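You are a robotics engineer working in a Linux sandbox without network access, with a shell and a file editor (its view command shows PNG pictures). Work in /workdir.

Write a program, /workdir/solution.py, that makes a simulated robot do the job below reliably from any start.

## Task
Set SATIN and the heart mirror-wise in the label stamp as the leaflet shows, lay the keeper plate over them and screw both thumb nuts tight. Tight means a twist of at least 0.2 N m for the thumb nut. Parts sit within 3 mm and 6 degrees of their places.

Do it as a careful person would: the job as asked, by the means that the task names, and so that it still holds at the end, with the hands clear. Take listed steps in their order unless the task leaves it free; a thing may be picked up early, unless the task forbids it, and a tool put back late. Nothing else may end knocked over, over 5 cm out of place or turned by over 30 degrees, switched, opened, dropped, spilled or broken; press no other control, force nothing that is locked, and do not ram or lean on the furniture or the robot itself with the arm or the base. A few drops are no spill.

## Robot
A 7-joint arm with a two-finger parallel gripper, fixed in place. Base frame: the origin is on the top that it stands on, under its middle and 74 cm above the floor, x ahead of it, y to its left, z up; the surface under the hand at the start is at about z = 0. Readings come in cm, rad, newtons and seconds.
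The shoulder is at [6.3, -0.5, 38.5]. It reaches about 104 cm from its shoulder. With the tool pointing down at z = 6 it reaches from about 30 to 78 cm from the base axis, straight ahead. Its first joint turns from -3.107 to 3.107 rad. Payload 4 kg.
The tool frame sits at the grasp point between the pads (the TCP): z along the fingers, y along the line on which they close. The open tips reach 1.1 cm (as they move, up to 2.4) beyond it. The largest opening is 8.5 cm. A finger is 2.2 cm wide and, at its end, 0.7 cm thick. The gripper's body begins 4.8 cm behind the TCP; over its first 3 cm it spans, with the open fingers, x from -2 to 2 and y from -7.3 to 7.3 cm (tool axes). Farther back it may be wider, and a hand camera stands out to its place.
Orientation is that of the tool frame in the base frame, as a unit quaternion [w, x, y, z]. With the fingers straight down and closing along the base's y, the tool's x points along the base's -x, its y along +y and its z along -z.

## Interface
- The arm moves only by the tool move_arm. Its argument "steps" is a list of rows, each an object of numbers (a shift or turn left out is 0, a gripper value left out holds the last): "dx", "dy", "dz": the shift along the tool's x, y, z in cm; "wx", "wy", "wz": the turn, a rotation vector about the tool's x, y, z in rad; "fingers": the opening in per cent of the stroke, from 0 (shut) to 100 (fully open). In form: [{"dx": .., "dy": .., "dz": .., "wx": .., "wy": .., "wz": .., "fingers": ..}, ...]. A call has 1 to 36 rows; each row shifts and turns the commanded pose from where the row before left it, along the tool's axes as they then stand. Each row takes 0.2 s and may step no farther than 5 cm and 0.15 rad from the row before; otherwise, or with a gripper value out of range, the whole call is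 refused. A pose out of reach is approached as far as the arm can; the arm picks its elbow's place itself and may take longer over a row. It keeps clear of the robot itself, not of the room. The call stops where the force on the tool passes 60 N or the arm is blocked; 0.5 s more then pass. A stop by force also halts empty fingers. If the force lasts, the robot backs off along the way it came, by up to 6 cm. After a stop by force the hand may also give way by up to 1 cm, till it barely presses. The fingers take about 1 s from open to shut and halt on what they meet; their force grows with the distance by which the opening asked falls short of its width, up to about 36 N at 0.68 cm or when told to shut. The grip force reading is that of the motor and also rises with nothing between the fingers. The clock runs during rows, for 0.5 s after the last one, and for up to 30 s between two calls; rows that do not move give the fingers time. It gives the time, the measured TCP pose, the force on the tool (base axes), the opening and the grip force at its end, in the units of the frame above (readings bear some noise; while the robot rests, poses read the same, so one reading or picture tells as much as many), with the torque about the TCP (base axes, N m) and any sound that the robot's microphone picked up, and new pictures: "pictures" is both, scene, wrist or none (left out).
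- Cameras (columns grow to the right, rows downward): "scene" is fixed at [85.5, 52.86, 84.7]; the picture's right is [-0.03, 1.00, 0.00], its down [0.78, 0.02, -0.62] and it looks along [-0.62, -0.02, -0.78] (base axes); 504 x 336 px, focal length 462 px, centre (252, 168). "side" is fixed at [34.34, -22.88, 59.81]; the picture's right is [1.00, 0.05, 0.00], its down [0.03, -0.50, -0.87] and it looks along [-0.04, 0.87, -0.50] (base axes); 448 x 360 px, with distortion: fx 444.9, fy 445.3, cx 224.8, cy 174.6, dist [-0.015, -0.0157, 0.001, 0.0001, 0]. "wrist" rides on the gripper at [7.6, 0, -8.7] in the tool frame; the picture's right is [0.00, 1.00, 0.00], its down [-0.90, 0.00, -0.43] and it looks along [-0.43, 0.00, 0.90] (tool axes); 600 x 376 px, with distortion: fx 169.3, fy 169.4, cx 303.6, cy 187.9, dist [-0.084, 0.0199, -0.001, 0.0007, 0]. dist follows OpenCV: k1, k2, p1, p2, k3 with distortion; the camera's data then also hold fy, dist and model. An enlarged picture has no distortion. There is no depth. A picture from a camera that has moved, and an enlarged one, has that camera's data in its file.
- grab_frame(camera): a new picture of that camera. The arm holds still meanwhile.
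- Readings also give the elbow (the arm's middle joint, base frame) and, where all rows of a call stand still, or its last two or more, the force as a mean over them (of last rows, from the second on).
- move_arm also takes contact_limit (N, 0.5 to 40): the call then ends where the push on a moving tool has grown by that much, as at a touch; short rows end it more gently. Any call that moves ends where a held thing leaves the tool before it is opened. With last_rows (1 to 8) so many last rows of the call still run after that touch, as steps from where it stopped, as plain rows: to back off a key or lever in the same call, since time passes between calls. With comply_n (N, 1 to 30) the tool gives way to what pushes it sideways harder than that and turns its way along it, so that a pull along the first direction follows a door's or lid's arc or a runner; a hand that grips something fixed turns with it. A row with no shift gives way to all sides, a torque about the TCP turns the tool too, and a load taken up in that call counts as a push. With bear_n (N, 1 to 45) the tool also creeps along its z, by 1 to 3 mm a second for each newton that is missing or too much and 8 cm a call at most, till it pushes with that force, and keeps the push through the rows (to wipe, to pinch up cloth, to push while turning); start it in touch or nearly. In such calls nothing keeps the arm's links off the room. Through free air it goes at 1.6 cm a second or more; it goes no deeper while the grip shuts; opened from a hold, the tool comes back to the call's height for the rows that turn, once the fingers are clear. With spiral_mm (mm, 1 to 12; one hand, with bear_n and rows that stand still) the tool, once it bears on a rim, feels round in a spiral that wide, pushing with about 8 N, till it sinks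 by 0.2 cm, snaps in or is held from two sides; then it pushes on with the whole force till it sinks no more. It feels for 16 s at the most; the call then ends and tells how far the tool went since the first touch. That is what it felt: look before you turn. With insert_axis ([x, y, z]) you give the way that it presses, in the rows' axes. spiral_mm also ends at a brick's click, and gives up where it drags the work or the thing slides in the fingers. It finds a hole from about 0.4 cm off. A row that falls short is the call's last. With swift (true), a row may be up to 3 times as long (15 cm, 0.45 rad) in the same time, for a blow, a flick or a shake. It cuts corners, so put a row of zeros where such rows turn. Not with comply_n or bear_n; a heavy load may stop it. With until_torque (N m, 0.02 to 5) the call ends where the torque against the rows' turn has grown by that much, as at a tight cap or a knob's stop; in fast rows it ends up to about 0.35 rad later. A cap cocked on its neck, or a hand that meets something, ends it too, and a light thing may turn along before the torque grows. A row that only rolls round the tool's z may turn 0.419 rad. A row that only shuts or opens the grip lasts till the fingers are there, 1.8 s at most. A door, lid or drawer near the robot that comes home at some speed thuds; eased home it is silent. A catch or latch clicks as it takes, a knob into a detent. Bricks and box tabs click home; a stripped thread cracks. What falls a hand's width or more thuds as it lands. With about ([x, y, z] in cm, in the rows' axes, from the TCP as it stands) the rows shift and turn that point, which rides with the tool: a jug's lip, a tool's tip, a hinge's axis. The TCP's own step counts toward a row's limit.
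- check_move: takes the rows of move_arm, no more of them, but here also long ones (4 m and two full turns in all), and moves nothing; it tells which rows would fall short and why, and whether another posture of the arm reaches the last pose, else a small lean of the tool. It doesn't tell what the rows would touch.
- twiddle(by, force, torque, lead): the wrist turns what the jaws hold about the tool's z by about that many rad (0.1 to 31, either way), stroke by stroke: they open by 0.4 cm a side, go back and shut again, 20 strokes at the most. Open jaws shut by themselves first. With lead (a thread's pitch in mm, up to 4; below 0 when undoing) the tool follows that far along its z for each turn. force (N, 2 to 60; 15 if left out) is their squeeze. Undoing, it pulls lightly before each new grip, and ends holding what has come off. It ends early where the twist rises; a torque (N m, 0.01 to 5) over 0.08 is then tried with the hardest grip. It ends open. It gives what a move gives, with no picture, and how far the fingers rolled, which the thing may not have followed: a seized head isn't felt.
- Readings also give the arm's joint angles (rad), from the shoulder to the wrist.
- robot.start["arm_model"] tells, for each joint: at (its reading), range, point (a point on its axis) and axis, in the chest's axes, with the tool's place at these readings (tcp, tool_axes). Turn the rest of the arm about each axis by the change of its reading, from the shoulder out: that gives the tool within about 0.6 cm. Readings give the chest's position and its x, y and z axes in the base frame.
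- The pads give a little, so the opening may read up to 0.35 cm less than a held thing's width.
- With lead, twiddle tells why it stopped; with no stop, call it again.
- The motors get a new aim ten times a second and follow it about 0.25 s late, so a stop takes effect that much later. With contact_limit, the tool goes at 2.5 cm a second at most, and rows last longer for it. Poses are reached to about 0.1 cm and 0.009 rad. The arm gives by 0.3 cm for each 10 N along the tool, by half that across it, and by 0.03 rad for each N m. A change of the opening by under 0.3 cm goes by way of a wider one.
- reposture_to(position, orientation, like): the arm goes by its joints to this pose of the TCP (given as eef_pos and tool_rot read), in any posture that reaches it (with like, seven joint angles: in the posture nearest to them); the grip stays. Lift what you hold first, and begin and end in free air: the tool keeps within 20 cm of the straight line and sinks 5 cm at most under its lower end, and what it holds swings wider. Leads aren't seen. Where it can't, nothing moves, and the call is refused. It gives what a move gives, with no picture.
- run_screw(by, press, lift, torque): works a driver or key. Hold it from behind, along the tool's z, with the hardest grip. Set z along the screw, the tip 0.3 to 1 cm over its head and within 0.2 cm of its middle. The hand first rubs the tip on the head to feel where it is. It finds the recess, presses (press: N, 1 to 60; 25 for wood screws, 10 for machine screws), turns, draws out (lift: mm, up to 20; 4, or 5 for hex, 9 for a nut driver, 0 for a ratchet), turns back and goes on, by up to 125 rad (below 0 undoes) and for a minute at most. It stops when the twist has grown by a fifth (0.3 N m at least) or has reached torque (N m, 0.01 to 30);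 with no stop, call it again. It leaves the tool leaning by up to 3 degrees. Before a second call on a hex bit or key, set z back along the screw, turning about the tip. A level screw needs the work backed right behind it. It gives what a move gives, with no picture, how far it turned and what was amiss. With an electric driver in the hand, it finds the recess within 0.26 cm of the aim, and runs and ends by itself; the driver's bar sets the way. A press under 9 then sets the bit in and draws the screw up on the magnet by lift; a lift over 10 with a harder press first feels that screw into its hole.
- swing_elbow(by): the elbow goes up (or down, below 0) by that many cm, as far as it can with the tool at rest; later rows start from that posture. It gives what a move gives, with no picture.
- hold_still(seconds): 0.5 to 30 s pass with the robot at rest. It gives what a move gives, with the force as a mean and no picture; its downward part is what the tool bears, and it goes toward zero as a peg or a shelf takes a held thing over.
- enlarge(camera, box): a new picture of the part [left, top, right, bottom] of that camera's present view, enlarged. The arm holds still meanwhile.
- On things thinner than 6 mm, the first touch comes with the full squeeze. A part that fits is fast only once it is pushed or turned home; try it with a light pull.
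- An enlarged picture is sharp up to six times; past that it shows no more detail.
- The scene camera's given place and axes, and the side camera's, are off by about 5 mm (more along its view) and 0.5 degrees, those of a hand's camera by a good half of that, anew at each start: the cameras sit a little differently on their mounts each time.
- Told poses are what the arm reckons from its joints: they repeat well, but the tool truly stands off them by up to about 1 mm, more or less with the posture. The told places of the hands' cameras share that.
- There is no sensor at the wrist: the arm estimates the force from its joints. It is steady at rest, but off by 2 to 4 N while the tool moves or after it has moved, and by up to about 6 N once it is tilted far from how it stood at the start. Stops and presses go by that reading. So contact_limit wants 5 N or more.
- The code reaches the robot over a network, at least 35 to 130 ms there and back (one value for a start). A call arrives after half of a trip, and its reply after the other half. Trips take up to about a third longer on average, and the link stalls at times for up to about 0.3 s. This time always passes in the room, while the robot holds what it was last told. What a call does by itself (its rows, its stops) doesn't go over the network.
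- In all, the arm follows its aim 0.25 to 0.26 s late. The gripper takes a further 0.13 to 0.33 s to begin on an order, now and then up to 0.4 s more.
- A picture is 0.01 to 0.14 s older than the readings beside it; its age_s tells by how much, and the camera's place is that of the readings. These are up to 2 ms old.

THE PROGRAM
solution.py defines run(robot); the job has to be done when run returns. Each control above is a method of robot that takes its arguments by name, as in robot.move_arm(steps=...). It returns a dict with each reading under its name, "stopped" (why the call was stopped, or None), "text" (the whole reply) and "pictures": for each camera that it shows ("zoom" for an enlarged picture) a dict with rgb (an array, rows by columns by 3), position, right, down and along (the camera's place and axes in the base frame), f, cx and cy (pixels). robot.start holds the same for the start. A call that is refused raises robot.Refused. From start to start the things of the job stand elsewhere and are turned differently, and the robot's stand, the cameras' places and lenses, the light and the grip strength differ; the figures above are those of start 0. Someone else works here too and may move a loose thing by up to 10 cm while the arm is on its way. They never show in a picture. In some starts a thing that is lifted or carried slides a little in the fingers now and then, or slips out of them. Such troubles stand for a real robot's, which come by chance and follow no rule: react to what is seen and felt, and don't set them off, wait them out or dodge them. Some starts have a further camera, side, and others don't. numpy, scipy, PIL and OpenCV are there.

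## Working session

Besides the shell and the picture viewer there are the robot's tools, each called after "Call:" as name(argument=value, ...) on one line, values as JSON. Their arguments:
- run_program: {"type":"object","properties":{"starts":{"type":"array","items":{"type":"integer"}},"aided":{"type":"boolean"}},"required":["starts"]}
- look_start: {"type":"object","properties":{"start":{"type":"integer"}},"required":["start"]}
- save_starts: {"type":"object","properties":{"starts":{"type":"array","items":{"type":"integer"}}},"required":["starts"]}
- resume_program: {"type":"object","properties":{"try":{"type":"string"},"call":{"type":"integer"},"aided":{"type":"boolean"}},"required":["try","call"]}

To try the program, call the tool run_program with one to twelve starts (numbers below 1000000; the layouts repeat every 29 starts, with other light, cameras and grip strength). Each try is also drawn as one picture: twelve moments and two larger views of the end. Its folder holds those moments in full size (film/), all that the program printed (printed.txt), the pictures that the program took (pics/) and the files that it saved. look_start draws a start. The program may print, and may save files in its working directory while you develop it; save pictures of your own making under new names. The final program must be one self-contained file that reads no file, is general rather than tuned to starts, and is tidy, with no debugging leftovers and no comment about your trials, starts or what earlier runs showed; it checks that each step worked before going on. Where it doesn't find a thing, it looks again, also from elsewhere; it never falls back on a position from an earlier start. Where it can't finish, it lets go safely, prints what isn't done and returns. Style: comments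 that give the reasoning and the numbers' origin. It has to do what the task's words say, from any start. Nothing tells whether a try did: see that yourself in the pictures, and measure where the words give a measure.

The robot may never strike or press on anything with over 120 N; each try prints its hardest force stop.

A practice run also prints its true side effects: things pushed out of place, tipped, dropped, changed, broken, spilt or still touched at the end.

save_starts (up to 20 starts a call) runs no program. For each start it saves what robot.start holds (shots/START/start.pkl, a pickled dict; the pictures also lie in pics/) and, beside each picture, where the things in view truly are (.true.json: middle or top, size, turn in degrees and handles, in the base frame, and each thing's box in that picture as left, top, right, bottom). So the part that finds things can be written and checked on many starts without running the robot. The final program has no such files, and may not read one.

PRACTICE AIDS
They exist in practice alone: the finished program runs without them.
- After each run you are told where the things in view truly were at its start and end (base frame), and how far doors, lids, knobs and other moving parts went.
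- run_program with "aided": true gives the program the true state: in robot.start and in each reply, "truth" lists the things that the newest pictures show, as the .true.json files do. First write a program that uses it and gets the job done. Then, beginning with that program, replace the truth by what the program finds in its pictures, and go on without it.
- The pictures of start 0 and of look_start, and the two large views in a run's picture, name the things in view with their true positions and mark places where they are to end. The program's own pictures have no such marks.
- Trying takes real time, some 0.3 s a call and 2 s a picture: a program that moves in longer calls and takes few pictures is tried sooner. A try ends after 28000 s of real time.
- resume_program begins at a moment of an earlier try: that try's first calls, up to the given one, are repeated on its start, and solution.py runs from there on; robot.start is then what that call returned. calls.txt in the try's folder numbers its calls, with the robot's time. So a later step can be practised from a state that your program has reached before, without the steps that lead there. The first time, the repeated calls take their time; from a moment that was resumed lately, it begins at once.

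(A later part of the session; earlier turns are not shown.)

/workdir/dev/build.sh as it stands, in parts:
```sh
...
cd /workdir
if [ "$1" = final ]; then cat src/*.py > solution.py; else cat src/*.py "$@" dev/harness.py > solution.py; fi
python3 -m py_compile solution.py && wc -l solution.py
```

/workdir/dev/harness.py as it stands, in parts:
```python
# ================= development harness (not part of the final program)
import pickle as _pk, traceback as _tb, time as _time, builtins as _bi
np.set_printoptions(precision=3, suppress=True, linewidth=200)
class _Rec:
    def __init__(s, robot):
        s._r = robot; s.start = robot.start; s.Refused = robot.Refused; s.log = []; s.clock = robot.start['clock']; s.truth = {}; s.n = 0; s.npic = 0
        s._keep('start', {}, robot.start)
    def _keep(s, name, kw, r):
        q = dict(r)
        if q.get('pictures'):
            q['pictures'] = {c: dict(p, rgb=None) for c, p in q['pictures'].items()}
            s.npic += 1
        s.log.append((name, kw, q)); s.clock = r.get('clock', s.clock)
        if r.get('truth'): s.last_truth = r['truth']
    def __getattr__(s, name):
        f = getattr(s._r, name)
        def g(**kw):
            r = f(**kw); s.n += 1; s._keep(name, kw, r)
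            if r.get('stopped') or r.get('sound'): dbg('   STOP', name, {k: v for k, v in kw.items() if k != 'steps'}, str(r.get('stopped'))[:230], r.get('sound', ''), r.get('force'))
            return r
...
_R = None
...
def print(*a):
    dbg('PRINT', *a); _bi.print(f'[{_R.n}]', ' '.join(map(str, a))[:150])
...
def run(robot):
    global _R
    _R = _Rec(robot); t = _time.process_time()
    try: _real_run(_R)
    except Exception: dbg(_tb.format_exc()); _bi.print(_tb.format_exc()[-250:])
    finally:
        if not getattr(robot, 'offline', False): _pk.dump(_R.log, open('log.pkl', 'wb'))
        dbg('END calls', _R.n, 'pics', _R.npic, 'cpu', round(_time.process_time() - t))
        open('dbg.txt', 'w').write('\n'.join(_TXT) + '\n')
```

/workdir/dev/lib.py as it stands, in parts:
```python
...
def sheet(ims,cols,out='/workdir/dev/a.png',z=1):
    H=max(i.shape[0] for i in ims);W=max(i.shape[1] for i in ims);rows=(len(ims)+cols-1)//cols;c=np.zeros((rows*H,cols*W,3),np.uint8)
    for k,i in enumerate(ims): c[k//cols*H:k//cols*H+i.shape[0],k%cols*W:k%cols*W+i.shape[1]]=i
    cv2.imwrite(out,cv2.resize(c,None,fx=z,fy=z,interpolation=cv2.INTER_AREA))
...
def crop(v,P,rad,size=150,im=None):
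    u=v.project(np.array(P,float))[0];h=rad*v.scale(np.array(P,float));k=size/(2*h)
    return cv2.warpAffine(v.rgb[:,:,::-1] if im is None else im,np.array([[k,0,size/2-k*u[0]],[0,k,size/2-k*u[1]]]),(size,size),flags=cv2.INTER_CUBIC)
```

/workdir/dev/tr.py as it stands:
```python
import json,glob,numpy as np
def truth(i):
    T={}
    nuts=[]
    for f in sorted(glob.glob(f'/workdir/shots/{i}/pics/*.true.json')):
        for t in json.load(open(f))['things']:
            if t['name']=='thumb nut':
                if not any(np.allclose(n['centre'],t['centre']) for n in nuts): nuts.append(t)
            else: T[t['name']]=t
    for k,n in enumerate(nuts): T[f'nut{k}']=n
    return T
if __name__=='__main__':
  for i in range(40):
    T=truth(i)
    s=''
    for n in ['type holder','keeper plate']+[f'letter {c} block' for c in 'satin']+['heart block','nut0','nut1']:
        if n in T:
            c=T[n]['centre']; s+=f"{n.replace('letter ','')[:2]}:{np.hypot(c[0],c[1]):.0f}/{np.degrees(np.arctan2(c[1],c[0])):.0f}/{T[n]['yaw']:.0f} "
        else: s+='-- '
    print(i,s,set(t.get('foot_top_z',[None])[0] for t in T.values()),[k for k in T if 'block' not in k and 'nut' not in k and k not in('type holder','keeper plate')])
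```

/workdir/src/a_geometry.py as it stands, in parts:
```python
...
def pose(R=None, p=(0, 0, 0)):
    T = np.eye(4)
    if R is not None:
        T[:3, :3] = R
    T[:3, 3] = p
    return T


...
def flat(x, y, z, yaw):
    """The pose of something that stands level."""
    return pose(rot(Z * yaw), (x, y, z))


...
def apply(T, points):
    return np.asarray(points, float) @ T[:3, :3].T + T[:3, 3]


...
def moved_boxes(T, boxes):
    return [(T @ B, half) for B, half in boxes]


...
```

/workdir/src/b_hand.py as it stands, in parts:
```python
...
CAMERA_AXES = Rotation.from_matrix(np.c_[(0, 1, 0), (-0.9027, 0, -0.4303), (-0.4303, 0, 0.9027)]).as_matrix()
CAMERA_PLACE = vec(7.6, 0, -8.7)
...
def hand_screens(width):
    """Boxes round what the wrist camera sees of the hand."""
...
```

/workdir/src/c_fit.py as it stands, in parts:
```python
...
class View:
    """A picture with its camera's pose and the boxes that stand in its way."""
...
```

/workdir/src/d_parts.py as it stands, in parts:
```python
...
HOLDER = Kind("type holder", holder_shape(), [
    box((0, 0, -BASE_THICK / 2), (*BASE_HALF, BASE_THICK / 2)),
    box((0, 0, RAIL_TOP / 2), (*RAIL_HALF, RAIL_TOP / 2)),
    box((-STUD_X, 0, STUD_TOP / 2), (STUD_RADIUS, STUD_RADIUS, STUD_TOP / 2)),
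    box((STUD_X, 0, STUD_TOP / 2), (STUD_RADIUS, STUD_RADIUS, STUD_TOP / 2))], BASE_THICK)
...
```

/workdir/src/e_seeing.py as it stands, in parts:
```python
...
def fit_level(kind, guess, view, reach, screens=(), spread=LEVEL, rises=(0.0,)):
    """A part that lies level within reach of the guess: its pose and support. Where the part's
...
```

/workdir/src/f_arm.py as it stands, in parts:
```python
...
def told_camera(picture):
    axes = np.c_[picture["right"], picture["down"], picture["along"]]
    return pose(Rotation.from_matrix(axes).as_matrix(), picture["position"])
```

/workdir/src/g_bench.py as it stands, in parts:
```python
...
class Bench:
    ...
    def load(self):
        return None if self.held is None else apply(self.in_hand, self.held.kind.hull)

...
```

View /workdir/runs/010_start2/film.png

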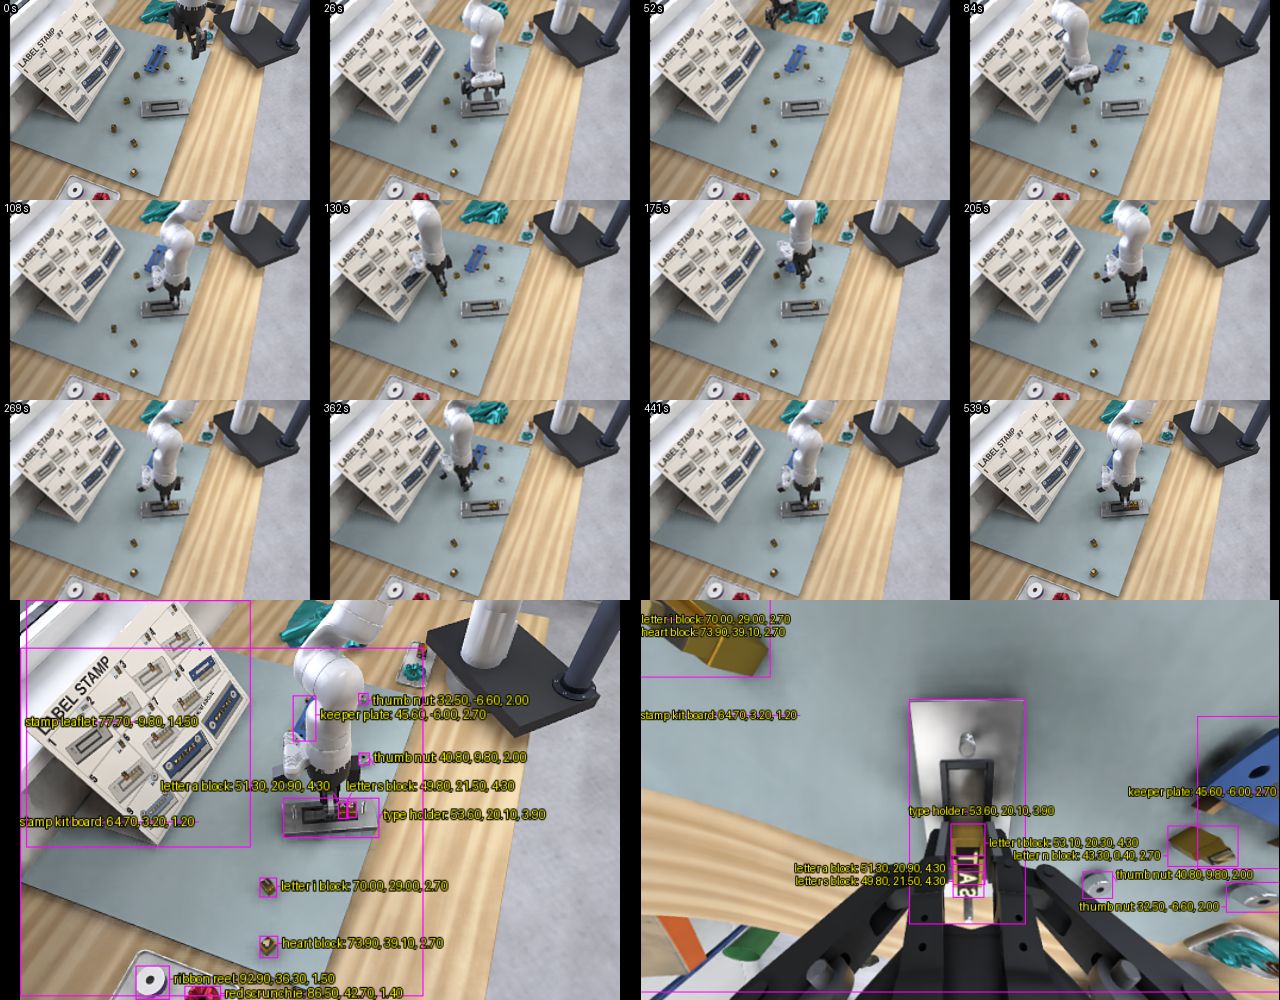

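```bash
cd /workdir; cat dev/lib.py dev/sheet.py; ls runs/010_start2/pics | head -80 | tr '\n' ' '; cut -c1-250 runs/010_start16/dbg.txt | grep -v -e '^eef' -e '^tool_rot' -e '^force' -e '^mean' -e '^torque' -e '^grip' -e '^grasp' -e '^joint' -e '^elbow' -e upright -e examine| sed -n 8,110p
```

```text
import pickle,sys,glob,time
sys.path.insert(0,'/workdir/dev')
for _f in sorted(glob.glob('/workdir/src/*.py')): exec(compile(open(_f).read(),_f,'exec'))
np.set_printoptions(precision=3,suppress=True,linewidth=200)
def told(s):
    R=np.array([s['right'],s['down'],s['along']]).T;U,_,V=np.linalg.svd(R);return pose(U@V,s['position'])
def draw(shape,T,v,z=1.0,im=None,col=(0,0,255),screens=()):
    if im is None: im=cv2.resize(v.rgb[:,:,::-1],None,fx=z,fy=z,interpolation=cv2.INTER_CUBIC)
    if T is not None:
        for u in outline(shape,T,v,screens)[2]: cv2.circle(im,tuple(np.round((u+.5)*z-.5).astype(int)),1,col,-1)
    return im
def sheet(ims,cols,out='/workdir/dev/a.png',z=1):
    H=max(i.shape[0] for i in ims);W=max(i.shape[1] for i in ims);rows=(len(ims)+cols-1)//cols;c=np.zeros((rows*H,cols*W,3),np.uint8)
    for k,i in enumerate(ims): c[k//cols*H:k//cols*H+i.shape[0],k%cols*W:k%cols*W+i.shape[1]]=i
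    cv2.imwrite(out,cv2.resize(c,None,fx=z,fy=z,interpolation=cv2.INTER_AREA))
import re,json,os
from tr import truth
def load(run,mount=None):
    d=f'/workdir/runs/{run}';st=int(run.split('start')[1]);out=[]
    if mount is None:
        mount=pose(CAMERA_AXES,CAMERA_PLACE)
        for f in ('dbg.txt','printed.txt'):
            m=os.path.exists(f'{d}/{f}') and re.search(r'calibrate \[(.*?)\]',open(f'{d}/{f}').read())
            if m: mount=nudge(mount,np.array(m.group(1).split(),float));break
    L=pickle.load(open(d+'/log.pkl','rb')) if os.path.exists(d+'/log.pkl') else None
    s0=L[0][2] if L else pickle.load(open(f'/workdir/shots/{st}/start.pkl','rb'))
    c=told_camera(s0['pictures']['wrist']);off=c[:3,3]-c[:3,:3]@CAMERA_AXES.T@CAMERA_PLACE-s0['eef_pos']
    for f in sorted(glob.glob(d+'/pics/*_zoom.png')+glob.glob(d+'/pics/*_wrist.png')):
        i=int(os.path.basename(f).split('_')[0])
        if i==0: continue
        p=json.load(open(f[:-3]+'json'));p['rgb']=cv2.imread(f)[:,:,::-1]
        c=told_camera(p);R=c[:3,:3]@CAMERA_AXES.T;tool=pose(R,c[:3,3]-R@CAMERA_PLACE-off);w=8.5
        if L:
            last=[r for _,_,r in L[:i+1] if 'eef_pos' in r][-1];w=last['grip_width'];tool[:3,3]=last['eef_pos']
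        v=View(p,tool@mount,moved_boxes(tool,hand_screens(w)));v.tool=tool;v.i=i;v.load=[]
        v.truth=L[i][2].get('truth') if L else list(truth(st).values());out.append(v)
    return out
def crop(v,P,rad,size=150,im=None):
    u=v.project(np.array(P,float))[0];h=rad*v.scale(np.array(P,float));k=size/(2*h)
    return cv2.warpAffine(v.rgb[:,:,::-1] if im is None else im,np.array([[k,0,size/2-k*u[0]],[0,k,size/2-k*u[1]]]),(size,size),flags=cv2.INTER_CUBIC)
import sys,cv2,numpy as np
out,cols,scale=sys.argv[1],int(sys.argv[2]),float(sys.argv[3])
ims=[]
for f in sys.argv[4:]:
    im=cv2.imread(f); im=cv2.resize(im,None,fx=scale,fy=scale,interpolation=cv2.INTER_CUBIC if scale>1 else cv2.INTER_AREA)
    cv2.putText(im,f.split('/')[-1][:-4],(3,14),0,0.45,(0,0,255),1); ims.append(im)
H=max(i.shape[0] for i in ims);W=max(i.shape[1] for i in ims)
rows=(len(ims)+cols-1)//cols
c=np.zeros((rows*H,cols*W,3),np.uint8)
for k,i in enumerate(ims): c[k//cols*H:k//cols*H+i.shape[0],k%cols*W:k%cols*W+i.shape[1]]=i
cv2.imwrite(out,c)
000_scene.json 000_scene.png 000_side.json 000_side.png 000_wrist.json 000_wrist.png 003_zoom.json 003_zoom.png 005_zoom.json 005_zoom.png 008_zoom.json 008_zoom.png 010_zoom.json 010_zoom.png 012_zoom.json 012_zoom.png 015_zoom.json 015_zoom.png 018_zoom.json 018_zoom.png 021_zoom.json 021_zoom.png 025_zoom.json 025_zoom.png 028_zoom.json 028_zoom.png 030_zoom.json 030_zoom.png 033_zoom.json 033_zoom.png 035_zoom.json 035_zoom.png 037_zoom.json 037_zoom.png 040_zoom.json 040_zoom.png 042_zoom.json 042_zoom.png 045_zoom.json 045_zoom.png 047_zoom.json 047_zoom.png 050_zoom.json 050_zoom.png 058_zoom.json 058_zoom.png 059_zoom.json 059_zoom.png 062_zoom.json 062_zoom.png 063_zoom.json 063_zoom.png 072_zoom.json 072_zoom.png 073_zoom.json 073_zoom.png 075_zoom.json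 075_zoom.png 082_zoom.json 082_zoom.png 089_zoom.json 089_zoom.png 091_zoom.json 091_zoom.png 099_zoom.json 099_zoom.png 100_zoom.json 100_zoom.png 103_zoom.json 103_zoom.png 104_zoom.json 104_zoom.png 116_zoom.json 116_zoom.png 124_zoom.json 124_zoom.png 126_zoom.json 126_zoom.png 134_zoom.json 134_zoom.png [32 68s]    spot_nuts [(0.87, 63.0, 19.0, 1.0), (0.86, 72.0, 44.0, 1.0), (0.51, 26.0, 27.0, 1.0), (0.39, 20.0, 23.0, 1.0), (0.38, 57.0, 19.0, 1.0), (0.35, 64.0, 25.0, 1.0), (0.33, 46.0, 39.0, 1.0), (0.31, 23.0, 45.0, 1.0), (0.31, 77.0, 34.0, 1.0), (0
[36 78s] plan S block (np.float64(0.03), 3.8, 0.0, 'pick', array([ 0.947, 33.775,  4.645,  0.   , -0.   , -1.145]), 'place', array([ 0.737, 38.907,  5.853,  0.001, -0.001, -0.835]), 'tilt', 0.0)
[38 82s]    confirm S block 0.18 | true letter s block off [ 0.16 -0.08 -0.02] yaw -12.0 tilt 0
[42 88s]    picked S block 2.41 23.0
[44 91s]    in hand S block [0.87 0.83] [ 0.038 -0.012 -0.136 -0.001 -0.004  0.   ] [ 0.081 -0.005 -0.203  0.     0.    -0.001]
[45 91s]    sight 0.87 [ 0.007  0.009  0.022 -0.002 -0.     0.001]
[48 95s]    in hand S block [0.86 0.8 ] [-0.001  0.001 -0.031  0.002  0.008 -0.002] [ 0.01  -0.001 -0.047  0.001  0.01  -0.002]
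[49 95s]    sight 0.77 [ 0.009  0.024  0.058 -0.001 -0.    -0.   ]
[49 95s]    over [-0.408  0.022  1.032] [-0.1 -1.1  0.5]
[50 98s]    STOP move_arm {'contact_limit': 9.0} stopped in row 9: the force on the tool changed by as much as was asked; the commanded pose now lies on the row's line, as far along as the tool got  [-0.1, -1.2, 1.5]
[50 98s]    down True [-0.469 -0.027  0.14 ] [-0.1 -1.2  1.5]
[52 101s]    slid [-0.1   -0.01   0.125] [ 2.9 -2.   1.2]
[56 103s]    seated S block 0.85 0.87 [-0.082  0.009  0.163  0.002 -0.001  0.001]
[56 103s] plan A block (np.float64(0.06), 3.8, 0.0, 'pick', array([ 0.365, 53.646,  4.653,  0.   , -0.   , -1.775]), 'place', array([ 0.707, 39.997,  5.913,  0.004, -0.002, -0.805]), 'tilt', 0.0)
[58 106s]    confirm A block 0.22 | true letter a block off [-0.02 -0.13 -0.01] yaw 99.0 tilt 0
[62 113s]    picked A block 2.41 22.6
[64 117s]    in hand A block [0.83 0.81] [ 0.035  0.004 -0.133  0.001  0.003  0.002] [ 0.091  0.006 -0.202  0.001  0.004  0.001]
[65 117s]    sight 0.87 [ 0.    -0.013 -0.027 -0.002  0.001  0.001]
[68 121s]    in hand A block [0.85 0.71] [ 0.025 -0.009 -0.033 -0.003 -0.001  0.003] [ 0.088 -0.009 -0.153 -0.002  0.028  0.004]
[69 121s]    sight 0.77 [ 0.032  0.037  0.018 -0.    -0.    -0.   ]
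[74 126s]    over [-0.273  0.03   1.063] [ 1.4 -1.9  0.5]
[75 128s]    down False [-0.338 -0.034  0.162] [-0.9 -2.4  6.9]
[77 131s]    slid [-0.113 -0.042  0.18 ] [ 2.4 -3.1  3.8]
[81 134s]    seated A block 0.83 0.87 [-0.1   -0.003  0.231  0.006 -0.001 -0.001]
[81 134s] plan T block (np.float64(0.03), 3.8, 0.0, 'pick', array([ 1.064, 27.239,  4.644,  0.   ,  0.   ,  1.202]), 'place', array([ 0.678, 41.131,  5.903,  0.008, -0.004, -0.777]), 'tilt', 0.01)
[83 139s]    confirm T block 0.09 | true letter t block off [-0.15  0.06 -0.01] yaw -50.0 tilt 0
[87 146s]    picked T block 2.41 22.7
[89 152s]    in hand T block [0.81 0.8 ] [ 0.081 -0.014 -0.123 -0.002 -0.003  0.   ] [ 0.137 -0.015 -0.182 -0.003 -0.005 -0.001]
[90 152s]    sight 0.83 [ 0.055  0.031 -0.03  -0.002 -0.     0.001]
[93 156s]    in hand T block [0.86 0.8 ] [ 0.037 -0.002 -0.034  0.    -0.003 -0.   ] [ 0.051  0.    -0.056  0.    -0.001 -0.001]
[94 156s]    sight 0.83 [ 0.012 -0.011  0.006 -0.    -0.001  0.001]
[95 157s]    over [-0.341 -0.019  0.978] [ 0.8 -1.9  1.1]
[96 159s]    down False [-0.372 -0.046  0.178] [ 0.6 -1.   4.9]
[98 162s]    slid [-0.124 -0.059  0.184] [ 3.3 -1.6  3.2]
[102 164s]    seated T block 0.83 0.83 [-0.134 -0.02   0.262  0.012  0.001 -0.   ]
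[102 164s] plan I block (np.float64(0.01), 3.8, 0.0, 'pick', array([ 1.205, 49.102,  4.642,  0.   , -0.001, -0.846]), 'place', array([ 0.652, 42.258,  5.847,  0.012, -0.004, -0.75 ]), 'tilt', 0.01)
[104 167s]    confirm I block 0.19 | true letter i block off [ 0.14  0.   -0.03] yaw -160.0 tilt 0
[109 174s]    picked I block 2.41 23.3
[111 177s]    in hand I block [0.83 0.77] [-0.032  0.    -0.117 -0.002 -0.007 -0.001] [-0.084 -0.01  -0.171 -0.004 -0.006 -0.001]
[112 177s]    sight 0.85 [ 0.022  0.003 -0.044 -0.    -0.     0.001]
[115 181s]    in hand I block [0.87 0.8 ] [-0.018  0.016  0.011  0.004  0.007  0.002] [-0.022  0.016  0.006  0.004  0.007  0.001]
[116 181s]    sight 0.78 [ 0.045  0.017  0.066 -0.    -0.    -0.   ]
[121 186s]    over [-0.421 -0.067  0.966] [ 0.3 -2.9  0.9]
[122 189s]    STOP move_arm {'contact_limit': 9.0} stopped in row 9: the force on the tool changed by as much as was asked; the commanded pose now lies on the row's line, as far along as the tool got  [0.5, -3.3, 2.3]
[122 189s]    down True [-0.456 -0.051  0.226] [ 0.5 -3.3  2.3]
[124 191s]    slid [-0.163 -0.005  0.213] [ 3.  -2.8  3. ]
[128 194s]    seated I block 0.87 0.87 [ 0.137 -0.033  0.273 -0.004 -0.002 -0.001]
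[128 194s] plan N block (np.float64(0.03), 3.8, 0.0, 'pick', array([ 0.772, 55.764,  4.647, -0.001, -0.   , -1.154]), 'place', array([ 0.626, 43.423,  5.819,  0.013, -0.003, -0.723]), 'tilt', 0.01)
[130 196s]    confirm N block 0.19 | true letter n block off [ 0.14 -0.06 -0.02] yaw 158.0 tilt 0
[134 203s] PRINT Trying again: the N block slipped out of the fingers.
[135 203s]    STOP move_arm {} stopped in row 2: the held thing left the tool; the commanded pose is now the measured one  [0.5, -0.9, 3.2]
[142 214s]    any [44.58 40.4   1.39] yaw 160.4 tilt 69.4 0.59
[142 214s] plan block (np.float64(0.72), 3.8, 0.0, 'pick', array([ 0.837, 55.12 ,  4.099, -0.307, -0.14 ,  1.978]), 'place', array([ 0.827, 52.909,  3.802,  0.191, -0.854,  0.22 ]), 'tilt', 0.0)
[144 218s]    confirm block 0.28 | true letter n block off [-0.19  0.03 -0.33] yaw -17.0 tilt 90
[150 227s] PRINT Trying again: the block slipped out of the fingers.
[151 227s]    STOP move_arm {} stopped in row 1: the held thing left the tool; the commanded pose is now the measured one  [0.2, -1.5, 1.2]
[158 242s]    any [44.95 40.02  1.8 ] yaw -82.0 tilt 90.5 0.88
[158 242s] plan block (np.float64(0.74), 3.8, 0.0, 'pick', array([ 0.83 , 55.093,  4.134, -0.33 , -0.129,  1.989]), 'place', array([ 0.848, 52.641,  3.582, -0.333, -0.991, -0.324]), 'tilt', 0.18)
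[160 246s]    confirm block 0.05 | true letter n block off [-0.05 -0.01 -0.16] yaw -18.0 tilt 90
[164 252s]    picked block 2.41 22.8
[166 258s]    in hand block [0.88 0.81] [ 0.037  0.011  0.022 -0.002 -0.005  0.002] [ 0.037  0.011  0.024 -0.002 -0.006  0.002]
[172 266s] plan N block (np.float64(0.0), 3.8, 0.0, 'pick', array([ 0.834, 54.94 ,  4.643, -0.   , -0.   , -0.308]), 'place', array([ 0.626, 43.423,  5.819,  0.013, -0.003, -0.723]), 'tilt', 0.01)
[174 268s]    confirm N block 0.11 | true letter n block off [ 0.06  0.03 -0.02] yaw 30.0 tilt 0
[178 274s]    picked N block 2.41 22.9
[180 276s]    in hand N block [0.75 0.67] [ 0.006  0.011 -0.077  0.002  0.002 -0.001] [-0.043  0.018 -0.148  0.005 -0.001  0.   ]
[181 276s]    sight 0.82 [ 0.032  0.022  0.024 -0.001  0.    -0.001]
[184 280s]    in hand N block [0.81 0.74] [-0.008 -0.003 -0.013  0.     0.002  0.001] [-0.017 -0.003 -0.028  0.001  0.001  0.001]
[185 280s]    sight 0.73 [-0.007 -0.029 -0.005  0.    -0.     0.001]
[187 282s]    over [-0.362 -0.005  1.038] [-1.4 -1.2  1.3]
[188 284s]    STOP move_arm {'contact_limit': 9.0} stopped in row 9: the force on the tool changed by as much as was asked; the commanded pose now lies on the row's line, as far along as the tool got  [0.5, -1.5, 1.8]
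[188 284s]    down True [-0.328  0.028  0.328] [ 0.5 -1.5  1.8]
[189 302s]    felt [-0.327 -0.026  0.288] [-2.8 -3.6  7.7] clock: 301.5
[189 302s] PRINT Trying again: the N block doesn't go into the slot.
[192 305s]    in hand N block [0.72 0.65] [-0.034 -0.    -0.005 -0.005  0.005  0.   ] [-0.054  0.    -0.038 -0.005  0.003  0.   ]
[194 308s]    STOP move_arm {'contact_limit': 9.0} stopped in row 8: the force on the tool changed by as much as was asked; the commanded pose now lies on the row's line, as far along as the tool got  [-0.6, -1.7, 1.1]
[199 314s] plan N block (np.float64(0.0), 3.8, 0.0, 'pick', array([ 0.736, 54.23 ,  4.65 , -0.001,  0.   , -0.189]), 'place', array([ 0.627, 43.408,  5.838,  0.013, -0.004, -0.724]), 'tilt', 0.01)
[201 316s]    confirm N block 0.08 | true letter n block off [ 0.1   0.06 -0.01] yaw 31.0 tilt 0
[205 322s]    picked N block 2.41 22.8
[207 324s]    in hand N block [0.71 0.63] [-0.012  0.01  -0.083  0.003 -0.012  0.001] [-0.083  0.014 -0.187  0.005 -0.     0.003]
[208 324s]    sight 0.83 [ 0.029  0.001 -0.018 -0.     0.    -0.   ]
[211 329s]    in hand N block [0.83 0.75] [ 0.008  0.017 -0.006  0.003 -0.006 -0.003] [-0.022  0.017 -0.034  0.004  0.016 -0.002]
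[212 329s]    sight 0.72 [ 0.02   0.001  0.03   0.001 -0.     0.001]
[212 329s]    over [-0.411 -0.029  1.051] [ 1.5 -0.4 -0.1]
[213 332s]    STOP move_arm {'contact_limit': 9.0} stopped in row 9: the force on the tool changed by as much as was asked; the commanded pose now lies on the row's line, as far along as the tool got  [-0.8, -0.8, 2.0]
[213 332s]    down True [-0.453 -0.046  0.291] [-0.8 -0.8  2. ]
[214 349s]    felt [-0.405 -0.06   0.276] [-3.9 -4.2  7.9] clock: 348.8
jo
[214 349s] PRINT Trying again: the N block doesn't go into the slot.
[217 352s]    in hand N block [0.73 0.67] [-0.029 -0.002 -0.01  -0.     0.019  0.002] [-0.048 -0.007 -0.037 -0.002  0.02   0.001]
[219 356s]    STOP move_arm {'contact_limit': 9.0} stopped in row 8: the force on the tool changed by as much as was asked; the commanded pose now lies on the row's line, as far along as the tool got  [0.6, -3.2, 2.4]
[224 361s] plan N block (np.float64(0.0), 3.8, 0.0, 'pick', array([ 0.739, 54.335,  4.65 , -0.   ,  0.   , -0.188]), 'place', array([ 0.628, 43.374,  5.851,  0.012, -0.003, -0.724]), 'tilt', 0.01)
[226 363s]    confirm N block 0.09 | true letter n block off [ 0.09  0.03 -0.01] yaw 31.0 tilt 0
[230 370s]    picked N block 2.41 22.8
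[232 371s]    in hand N block [0.8 0.6] [ 0.002 -0.008 -0.069 -0.001  0.017 -0.002] [-0.316  0.006 -0.145  0.002  0.168 -0.001]
[233 371s]    sight 0.84 [-0.011  0.028 -0.04  -0.     0.    -0.001]
[236 376s]    in hand N block [0.87 0.72] [ 0.005 -0.017 -0.011 -0.004  0.002 -0.002] [ 0.03  -0.011 -0.029 -0.002 -0.022 -0.001]
[237 376s]    sight 0.71 [ 0.016 -0.024  0.019  0.001 -0.     0.001]
[238 377s]    over [-0.374 -0.038  1.044] [-0.9 -2.1 -0.7]
[239 379s]    STOP move_arm {'contact_limit': 9.0} stopped in row 9: the force on the tool changed by as much as was asked; the commanded pose now lies on the row's line, as far along as the tool got  [0.2, -2.6, 1.4]
[239 379s]    down True [-0.445 -0.067  0.354] [ 0.2 -2.6  1.4]
[240 396s]    felt [-0.378 -0.077  0.305] [-3.4 -5.4  9.7] clock: 396.5
j
[240 396s] PRINT Trying again: the N block doesn't go into the slot.
```

```bash
cd /workdir; cat src/c_fit.py; grep -n "def fit_level" -A28 src/e_seeing.py
```

```text
# ---------------------------------------------------------------- edge fitting
# Steel and brass go from white to nearly black with the angle of view, so parts
# are placed by their edges, whichever side of an edge is the brighter one.

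class Shape:
    """A part's edges as points with tangents, and the solids that may hide them."""

    def __init__(self, spacing):
        self.spacing = spacing
        self.points, self.tangents = np.zeros((0, 3)), np.zeros((0, 3))
        self.boxes, self.posts = [], []

    def _add(self, points, tangents):
        self.points = np.vstack([self.points, points])
        self.tangents = np.vstack([self.tangents, tangents])

    def line(self, a, b, spacing=None):
        a, b = vec(*a), vec(*b)
        n = max(2, round(np.linalg.norm(b - a) / (spacing or self.spacing)))
        share = (np.arange(n)[:, None] + 1) / (n + 1)
        self._add(a + share * (b - a), np.tile(unit(b - a), (n, 1)))

    def rectangle(self, hx, hy, z, spacing=None):
        ring = [(hx, hy, z), (-hx, hy, z), (-hx, -hy, z), (hx, -hy, z)]
        for i in range(4):
            self.line(ring[i - 1], ring[i], spacing)

    def circle(self, x, radius, z, n):
        a = (np.arange(n) + 0.5) * 2 * np.pi / n
        c, s, zero = np.cos(a), np.sin(a), np.zeros(n)
        self._add(np.c_[x + radius * c, radius * s, z + zero], np.c_[-s, c, zero])

    def cuboid(self, hx, hy, z0, z1, spacing=None, solid=True):
        self.rectangle(hx, hy, z0, spacing)
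        self.rectangle(hx, hy, z1, spacing)
        for sx, sy in itertools.product((-1, 1), repeat=2):
            self.line((sx * hx, sy * hy, z0), (sx * hx, sy * hy, z1), spacing)
        if solid:
            self.boxes.append(box((0, 0, (z0 + z1) / 2), (hx, hy, (z1 - z0) / 2)))

    def edges(self, eye):
        """The points, their tangents and which of them show, for an eye in the part's frame."""
        points, tangents = [self.points], [self.tangents]
        solids = [(B, half - 0.004) for B, half in self.boxes]
        for x, radius, z0, z1 in self.posts:
            toward = eye[:2] - (x, 0)
            facing = np.arctan2(toward[1], toward[0])
            # A round post's outline is where the line of sight grazes it.
            graze = np.arccos(min(1.0, radius / max(np.linalg.norm(toward), 1e-6)))
            for a in (facing - graze, facing + graze):
                z = np.linspace(z0, z1, 10)[1:-1]
                points.append(np.c_[x + radius * np.cos(a) + 0 * z, radius * np.sin(a) + 0 * z, z])
                tangents.append(np.tile(Z, (len(z), 1)))
            for k in range(3):  # three crossed slabs stand in for its round body
                solids.append((flat(x, 0, (z0 + z1) / 2, facing + (k + 0.5) * np.pi / 3),
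                               vec(0.85 * radius, 0.49 * radius, (z1 - z0) / 2 - 0.004)))
        points, tangents = np.vstack(points), np.vstack(tangents)
        return points, tangents, ~hidden_by(solids, points, eye)


class View:
    """A picture with its camera's pose and the boxes that stand in its way."""

    def __init__(self, picture, camera, screens=()):
        self.rgb = np.ascontiguousarray(picture["rgb"])
        self.f, self.cx, self.cy = picture["f"], picture["cx"] - 0.5, picture["cy"] - 0.5
        self.dist = picture.get("dist")
        self.camera, self.screens = camera, list(screens)
        self.height, self.width = self.rgb.shape[:2]
        # The square root lifts the edges of dark faces to those of bright ones.
        self.tone = cv2.GaussianBlur(16 * np.sqrt(self.rgb.astype(np.float32)), (0, 0), 0.8)

    @property
    def eye(self):
        return self.camera[:3, 3]

    def project(self, points):
        """Pixels of points, and whether they lie in the picture."""
        local = apply(inv(self.camera), points)
        xy = local[..., :2] / np.maximum(local[..., 2:], 1e-3)
        ahead = local[..., 2] > 1
        if self.dist is not None:
            xy, ahead = distort(xy, self.dist), ahead & ((xy ** 2).sum(-1) < 5)
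        u = xy * self.f + (self.cx, self.cy)
        inside = (u > 2).all(-1) & (u[..., 0] < self.width - 3) & (u[..., 1] < self.height - 3)
        return u, inside & ahead

    def rays(self, pixels):
        xy = (np.asarray(pixels, float).reshape(-1, 2) - (self.cx, self.cy)) / self.f
        if self.dist is not None:
            xy = cv2.undistortPoints(xy[:, None], np.eye(3), np.asarray(self.dist, float))[:, 0]
        d = np.c_[xy, np.ones(len(xy))] @ self.camera[:3, :3].T
        return d / np.linalg.norm(d, axis=1)[:, None]

    def on_plane(self, pixels, z):
        d = self.rays(pixels)
        return self.eye + d * ((z - self.eye[2]) / np.minimum(d[:, 2], -1e-3))[:, None]

    def sees(self, points):
        return self.project(points)[1] & ~hidden_by(self.screens, points, self.eye)

    def scale(self, point):
        """Pixels per cm at that point."""
        return self.f / max(apply(inv(self.camera), point)[2], 1.0)

    def plan(self, T, xs, ys):
        """The picture laid on the x-y plane of pose T, and where that plane is in sight."""
        gx, gy = np.meshgrid(xs, ys)
        points = apply(T, np.stack([gx, gy, 0 * gx], -1))
        seen = self.sees(points.reshape(-1, 3)).reshape(gx.shape)
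        return sample(self.rgb, self.project(points)[0]).astype(np.float32), seen


def distort(xy, dist):
    k1, k2, p1, p2, k3 = dist
    x, y = xy[..., 0], xy[..., 1]
    r2 = np.minimum(x * x + y * y, 25)
    radial = 1 + r2 * (k1 + r2 * (k2 + r2 * k3))
    return np.stack([x * radial + 2 * p1 * x * y + p2 * (r2 + 2 * x * x),
                     y * radial + 2 * p2 * x * y + p1 * (r2 + 2 * y * y)], -1)


def sample(image, pixels):
    """The image's values at a two-dimensional array of pixel positions."""
    return cv2.remap(image, np.clip(pixels, -9, 9999).astype(np.float32), None,
                     cv2.INTER_LINEAR, borderMode=cv2.BORDER_REPLICATE)


def outline(shape, T, view, screens=()):
    """The shape's edges that show in a view: their indices, points, pixels and normals."""
    points, tangents, shown = shape.edges(apply(inv(T), view.eye))
    points, tangents = apply(T, points), tangents @ T[:3, :3].T
    u, inside = view.project(points)
    along = view.project(points + 0.01 * tangents)[0] - u
    length = np.linalg.norm(along, axis=1)
    # An edge seen nearly end on has no clear direction in the picture.
    shown &= inside & (length > 0.0025 * view.scale(T[:3, 3]))
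    index = np.flatnonzero(shown)
    index = index[~hidden_by(view.screens + list(screens), points[index], view.eye)]
    normals = np.c_[-along[index, 1], along[index, 0]] / length[index, None]
    return index, points[index], u[index], normals


def edge_profiles(view, u, normals, reach):
    """The strength of edges across each normal, from -reach to reach pixels."""
    steps = np.arange(-reach - 1, reach + 2)[None, :, None]
    line = u[:, None] + steps * normals[:, None]
    side = np.c_[-normals[:, 1], normals[:, 0]][:, None]
    tone = sum(sample(view.tone, line + k * side) for k in (-1.5, 0, 1.5)) / 3
    return np.linalg.norm(tone[:, 2:] - tone[:, :-2], axis=2) / 2


def nearest_edges(view, u, normals, reach):
    """For each point the offset in pixels of the likeliest edge, and a weight from 0 to 1."""
    g = edge_profiles(view, u, normals, reach + 1)
    before, here, after = g[:, :-2], g[:, 1:-1], g[:, 2:]
    offsets = np.arange(-reach, reach + 1)
    # Grain alone gives peaks of up to about 2.5; a plain edge gives 10 and more.
    strength = np.where((here >= before) & (here > after) & (here > 2.5), here, 0)
    best = np.argmax(np.sqrt(strength) * np.exp(-(offsets / reach) ** 2), axis=1)
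    a, b, c = (part[np.arange(len(u)), best] for part in (before, here, after))
    fraction = np.clip(0.5 * (a - c) / np.minimum(a - 2 * b + c, -1e-6), -0.5, 0.5)
    return offsets[best] + fraction, np.minimum(strength[np.arange(len(u)), best] / 12, 1)


def edge_terms(shape, T, view, reach_cm, screens=()):
    """One view's part in a least-squares step: the offsets to close, their weights, and how
    they change with a twist of the part."""
    _, points, u, normals = outline(shape, T, view, screens)
    if len(u) < 6:
        return np.zeros(0), np.zeros(0), np.zeros((0, 6))
    reach = int(np.clip(round(reach_cm * view.scale(T[:3, 3])), 2, 30))
    offset, weight = nearest_edges(view, u, normals, reach)
    weight = weight / (1 + (offset / max(0.35 * reach, 0.7)) ** 2) ** 2
    c = apply(inv(view.camera), points)
    m = view.f / c[:, 2:] * np.c_[normals, -(normals * c[:, :2]).sum(1) / c[:, 2]]
    m = m @ view.camera[:3, :3].T @ T[:3, :3]
    # Neighbouring points err together, so each counts as good to 1.5 pixels only.
    return offset, weight / 1.5 ** 2, np.c_[m, np.cross(apply(inv(T), points), m)]


def fit(shape, T, views, spread, reaches=(0.2, 0.1, 0.06, 0.04, 0.03), screens=(), prior=None, slack=1e-4):
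    """The pose near T at which the shape's edges lie on the pictures'. spread tells how far it
    may be from prior (else from T), as a twist; reaches how far each round looks, and slack how
    far the views may disagree with each other, both in cm."""
    prior = T if prior is None else prior
    slides = np.zeros((len(views), 3))
    stiffness = np.diag(1 / np.square(np.r_[spread, [slack] * slides.size]))
    for reach in reaches:
        A, b = stiffness.copy(), stiffness @ np.r_[twist_between(T, prior), -slides.ravel()]
        for i, view in enumerate(views):
            offset, weight, J = edge_terms(shape, T @ shift(*slides[i]), view, reach, screens)
            J = np.hstack([J] + [J[:, :3] * (k == i) for k in range(len(views))])
            A += J.T @ (J * weight[:, None])
            b += J.T @ (offset * weight)
        step = np.linalg.solve(A, b)
        T, slides = nudge(T, step[:6]), slides + step[6:].reshape(-1, 3)
    return T


def support(shape, T, views, screens=()):
    """The share of the shape's visible edges that the pictures bear out, from 0 to 1."""
    marks = []
    for view in views:
        _, _, u, normals = outline(shape, T, view, screens)
        if len(u) >= 6:
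            offset, weight = nearest_edges(view, u, normals, 3)
            marks.append(np.minimum(2 * weight, 1) * np.exp(-(offset / 1.6) ** 2))
    marks = np.concatenate(marks) if marks else []
    return float(np.sum(marks) / max(len(marks), 25))


def snap(shape, T, view, reach_cm, turns=(np.zeros(3),), screens=()):
    """A first, rough fit: T turned by the best of turns and slid across the line of sight."""
    scale = view.scale(T[:3, 3])
    stride = max(1.0, reach_cm * scale / 14)
    grid = np.arange(-reach_cm * scale, reach_cm * scale + 0.1, stride)
    slides = np.stack(np.meshgrid(grid, grid), -1).reshape(-1, 2)
    tone = cv2.GaussianBlur(view.tone, (0, 0), 0.6 * stride)
    gx, gy = (cv2.Sobel(tone, cv2.CV_32F, *order) * stride / 8 for order in ((1, 0), (0, 1)))
    tensor = np.dstack([(gx * gx).sum(2), (gx * gy).sum(2), (gy * gy).sum(2)])
    best, best_mark = T, -1.0
    for rotation in turns:
        turned = T @ turn(rotation)
        _, _, u, n = outline(shape, turned, view, screens)
        if len(u) < 6:
            continue
        t = sample(tensor, slides[:, None] + u[None])
        across = t[..., 0] * n[:, 0] ** 2 + 2 * t[..., 1] * n[:, 0] * n[:, 1] + t[..., 2] * n[:, 1] ** 2
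        total = t[..., 0] + t[..., 2]
        # Count an edge by how well it lines up, and a strong one little more than a weak one.
        marks = ((across / (total + 1e-3)) ** 3 * np.sqrt(total / (total + 150))).mean(1)
        if marks.max() > best_mark:
            best_mark = marks.max()
            slide = view.camera[:3, :2] @ slides[marks.argmax()] / scale
            best = pose(p=slide) @ turned
    return best


283:def fit_level(kind, guess, view, reach, screens=(), spread=LEVEL, rises=(0.0,)):
284-    """A part that lies level within reach of the guess: its pose and support. Where the part's
285-    or the camera's height is in doubt, each of rises is tried."""
286-    turns = [Z * 0] if kind is NUT else [Z * a for a in np.linspace(-0.06, 0.06, 5)]
287-    best = (guess, 0.0)
288-    for rise in rises:
289-        T = guess
290-        for slide in (reach, 0.3):
291-            T = snap(kind.shape, T, view, slide, turns, screens)
292-            # The slide was across the line of sight; follow that line back to the part's level.
293-            ray = T[:3, 3] - view.eye
294-            T = pose(p=ray * (guess[2, 3] + rise - T[2, 3]) / ray[2]) @ T
295-        T = fit(kind.shape, T, [view], spread, (0.3, 0.2, 0.15, 0.1, 0.06, 0.05), screens)
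296-        best = max(best, (T, support(kind.shape, T, [view], screens)), key=lambda found: found[1])
297-    return best
298-
299-
300-def print_contrast(T, view):
301-    """How much busier the middle of the holder's -y side is than its ends; None if it doesn't show."""
302-    side = T @ shift(0, -BASE_HALF[1], -BASE_THICK / 2) @ turn(X * np.pi / 2)
303-    if unit(apply(inv(side), view.eye))[2] < 0.2:
304-        return None
305-    xs = np.arange(-7, 7, 0.04)
306-    rgb, seen = view.plan(side, xs, np.arange(-0.3, 0.31, 0.1))
307-    if seen.mean() < 0.9:
308-        return None
309-    tone = np.log(rgb.sum(2) + 30)
310-    ripple = np.abs(cv2.blur(tone, (3, 3)) - cv2.blur(tone, (21, 3))).mean(0)
311-    return float(ripple[np.abs(xs) < 3].mean() / (ripple[np.abs(xs) > 4.2].mean() + 0.004))
```

```bash
cd /workdir; head -20 runs/010_start2/calls.txt | cut -c1-150; ls runs/010_start2; ls runs/010_start2/pics/*.png | wc -l; tail -1 runs/010_start2/dbg.txt; cat runs/010_start2/pics/003_zoom.json; python3 - <<'E'
import pickle
L=pickle.load(open('/workdir/runs/010_start2/log.pkl','rb'))
print([(i,n,r.get('clock')) for i,(n,k,r) in enumerate(L[:20])])
print(L[58][2]['truth'])
E
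```

```text
1 5.5 s move_arm
2 5.5 s enlarge
3 8.0 s move_arm
4 8.0 s enlarge
5 10.8 s move_arm
6 10.9 s enlarge
7 13.1 s move_arm
8 13.2 s enlarge
9 15.8 s move_arm
10 15.8 s enlarge
11 17.6 s move_arm
12 17.7 s enlarge
13 25.5 s move_arm
14 25.6 s enlarge
15 32.0 s move_arm
16 32.1 s enlarge
17 40.5 s move_arm
18 41.5 s move_arm
19 41.5 s enlarge
20 52.0 s move_arm
calls.txt
dbg.txt
film
film.png
pics
printed.txt
solution.py
92
[313 539s] END calls 313 pics 90 cpu 33
{"position": [81.24, 23.87, 35.18], "right": [0.6453, -0.7619, 0.0556], "down": [-0.7385, -0.6036, 0.3006], "along": [-0.1954, -0.235, -0.9522], "f": 327.8, "cx": 323.8, "cy": 302.8, "age_s": 0.049}Traceback (most recent call last):
  File "<stdin>", line 2, in <module>
FileNotFoundError: [Errno 2] No such file or directory: '/workdir/runs/010_start2/log.pkl'
```

```bash
cd /workdir; ls -la runs/009_start0 runs/010_start16 | head -30; ls runs/009_start0/pics | grep png | tr '\n' ' '; head -12 runs/009_start0/calls.txt; du -sh runs/010_start2/pics runs; df -h /workdir | tail -1
```

```text
runs/009_start0:
total 1856
drwxr-xr-x  4 agent agent    4096 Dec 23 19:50 .
drwxr-xr-x 26 agent agent    4096 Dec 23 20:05 ..
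-rw-r--r--  1 agent agent    1536 Jan  1  1970 calls.txt
drwxr-xr-x  2 agent agent    4096 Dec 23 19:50 film
-rw-r--r--  1 agent agent 1802840 Jan  1  1970 film.png
drwxr-xr-x  2 agent agent    4096 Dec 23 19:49 pics
-rw-r--r--  1 agent agent    3808 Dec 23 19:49 printed.txt
-rw-r--r--  1 agent agent   68182 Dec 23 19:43 solution.py

runs/010_start16:
total 1776
drwxr-xr-x  4 agent agent    4096 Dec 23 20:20 .
drwxr-xr-x 26 agent agent    4096 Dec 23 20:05 ..
-rw-r--r--  1 agent agent    6672 Jan  1  1970 calls.txt
-rw-r--r--  1 agent agent   17063 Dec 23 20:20 dbg.txt
drwxr-xr-x  2 agent agent    4096 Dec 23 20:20 film
-rw-r--r--  1 agent agent 1661630 Jan  1  1970 film.png
drwxr-xr-x  2 agent agent   12288 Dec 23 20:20 pics
-rw-r--r--  1 agent agent     392 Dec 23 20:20 printed.txt
-rw-r--r--  1 agent agent   95136 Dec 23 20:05 solution.py
000_scene.png 000_side.png 000_wrist.png 002_zoom.png 005_zoom.png 007_zoom.png 010_zoom.png 012_zoom.png 015_zoom.png 018_zoom.png 020_zoom.png 023_zoom.png 026_zoom.png 029_zoom.png 031_zoom.png 033_zoom.png 036_zoom.png 038_zoom.png 041_zoom.png 043_zoom.png 045_zoom.png 048_zoom.png 050_zoom.png 052_zoom.png 055_zoom.png 058_zoom.png 060_zoom.png 063_zoom.png 066_zoom.png 068_zoom.png 071_zoom.png 073_zoom.png 075_zoom.png 077_zoom.png 080_zoom.png 083_zoom.png 085_zoom.png 087_zoom.png 090_zoom.png 092_zoom.png 095_zoom.png 097_zoom.png 100_zoom.png 102_zoom.png 1 4.1 s move_arm
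2 4.1 s enlarge
3 6.7 s move_arm
4 6.8 s enlarge
5 9.4 s move_arm
6 9.5 s enlarge
7 11.9 s move_arm
8 12.0 s enlarge
9 15.8 s move_arm
10 15.9 s enlarge
11 17.9 s move_arm
12 18.0 s enlarge
31M	runs/010_start2/pics
434M	runs
/dev/vda        252G  2.0G   80G   3% /
```

```bash
cd /workdir; python3 - <<'E'
import re
s=open('dev/harness.py').read()
s=s.replace("""        if q.get('pictures'):
            q['pictures'] = {c: dict(p, rgb=None) for c, p in q['pictures'].items()}
            s.npic += 1
""","""        if q.get('pictures'):
            q['pictures'] = {c: dict(p, rgb=None) for c, p in q['pictures'].items()}
            s.npic += 1
            if name != 'start': s.pics.append(dict(n=s.n, eef=list(s.eef), width=s.width, truth=r.get('truth')))
        if 'eef_pos' in q: s.eef, s.width = q['eef_pos'], q['grip_width']
""")
s=s.replace("s.n = 0; s.npic = 0","s.n = 0; s.npic = 0; s.pics = []")
s=s.replace("""        if not getattr(robot, 'offline', False): _pk.dump(_R.log, open('log.pkl', 'wb'))
""","""        open('pics.txt', 'w').write(_js.dumps(_R.pics, default=lambda o: np.asarray(o).tolist()))
        open('log.txt', 'w').write('\\n'.join(f"{i} {n} { {k: (len(v) if k == 'steps' else v) for k, v in kw.items()} } " + ' '.join(f'{k}={r.get(k)}' for k in ('clock', 'eef_pos', 'force', 'torque', 'grip_width', 'grasp_force', 'stopped')) for i, (n, kw, r) in enumerate(_R.log)))
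""")
s=s.replace("import pickle as _pk,","import json as _js,")
s=s.replace("""str(r.get('stopped'))[:230]""","""str(r.get('stopped')).split('; the commanded')[0][:200]""")
open('dev/harness.py','w').write(s)
s=open('dev/lib.py').read()
a=s.index("    L=pickle.load"); b=s.index("def crop")
s=s[:a]+'''    L=json.load(open(d+'/pics.txt')) if os.path.exists(d+'/pics.txt') else None
    c=told_camera(json.load(open(d+'/pics/000_wrist.json')))
    e0=eval(re.search(r'eef_pos=(\\[.*?\\])',open(d+'/log.txt').readline()).group(1)) if L else pickle.load(open(f'/workdir/shots/{st}/start.pkl','rb'))['eef_pos']
    off=c[:3,3]-c[:3,:3]@CAMERA_AXES.T@CAMERA_PLACE-e0
    files=[f for f in glob.glob(d+'/pics/*_zoom.png')+glob.glob(d+'/pics/*_wrist.png') if not os.path.basename(f).startswith('000')]
    files.sort(key=lambda f:int(os.path.basename(f).split('_')[0]))
    calls=[int(l.split()[0]) for l in open(d+'/calls.txt') if 'enlarge' in l or 'grab_frame' in l]
    for k,f in enumerate(files):
        if only is not None and calls[k] not in only: continue
        p=json.load(open(f[:-3]+'json'));p['rgb']=cv2.imread(f)[:,:,::-1]
        c=told_camera(p);R=c[:3,:3]@CAMERA_AXES.T;tool=pose(R,c[:3,3]-R@CAMERA_PLACE-off);w=width
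        if L: w=L[k]['width'];tool[:3,3]=L[k]['eef']
        v=View(p,tool@mount,moved_boxes(tool,hand_screens(w)));v.tool=tool;v.i=calls[k];v.load=[];v.file=f
        v.truth=L[k]['truth'] if L else None;out.append(v)
    return out
'''+s[b:]
s=s.replace("def load(run,mount=None):","def load(run,mount=None,only=None,width=8.5):")
open('dev/lib.py','w').write(s)
E
cat > /tmp/t1.py <<'E'
exec(open('/workdir/dev/lib.py').read())
V=load('010_start2',only=[14,16,19,57,58,126,127],width=3.4)
T=flat(53.61,20.08,2.42,np.radians(159.8))
ims=[]
for v in V:
    T1,m=fit_level(HOLDER,T,v,0.5)
    print(v.i,m,T1[:3,3])
    ims.append(crop(v,apply(T1,(2.5,0,0.5)),4.2,500))
sheet(ims[:6],3)
E
python3 /tmp/t1.py
```

```text
14 0.7886225458104995 [53.638 20.076  2.431]
16 0.7862923411809939 [53.588 20.057  2.426]
19 0.8177370434064166 [53.598 20.119  2.42 ]
57 0.7999208398065546 [53.647 20.009  2.424]
58 0.5231099861779147 [53.666 20.035  2.439]
126 0.7708881554149661 [53.644 20.022  2.42 ]
127 0.5297175031066408 [53.927 19.942  2.463]
```

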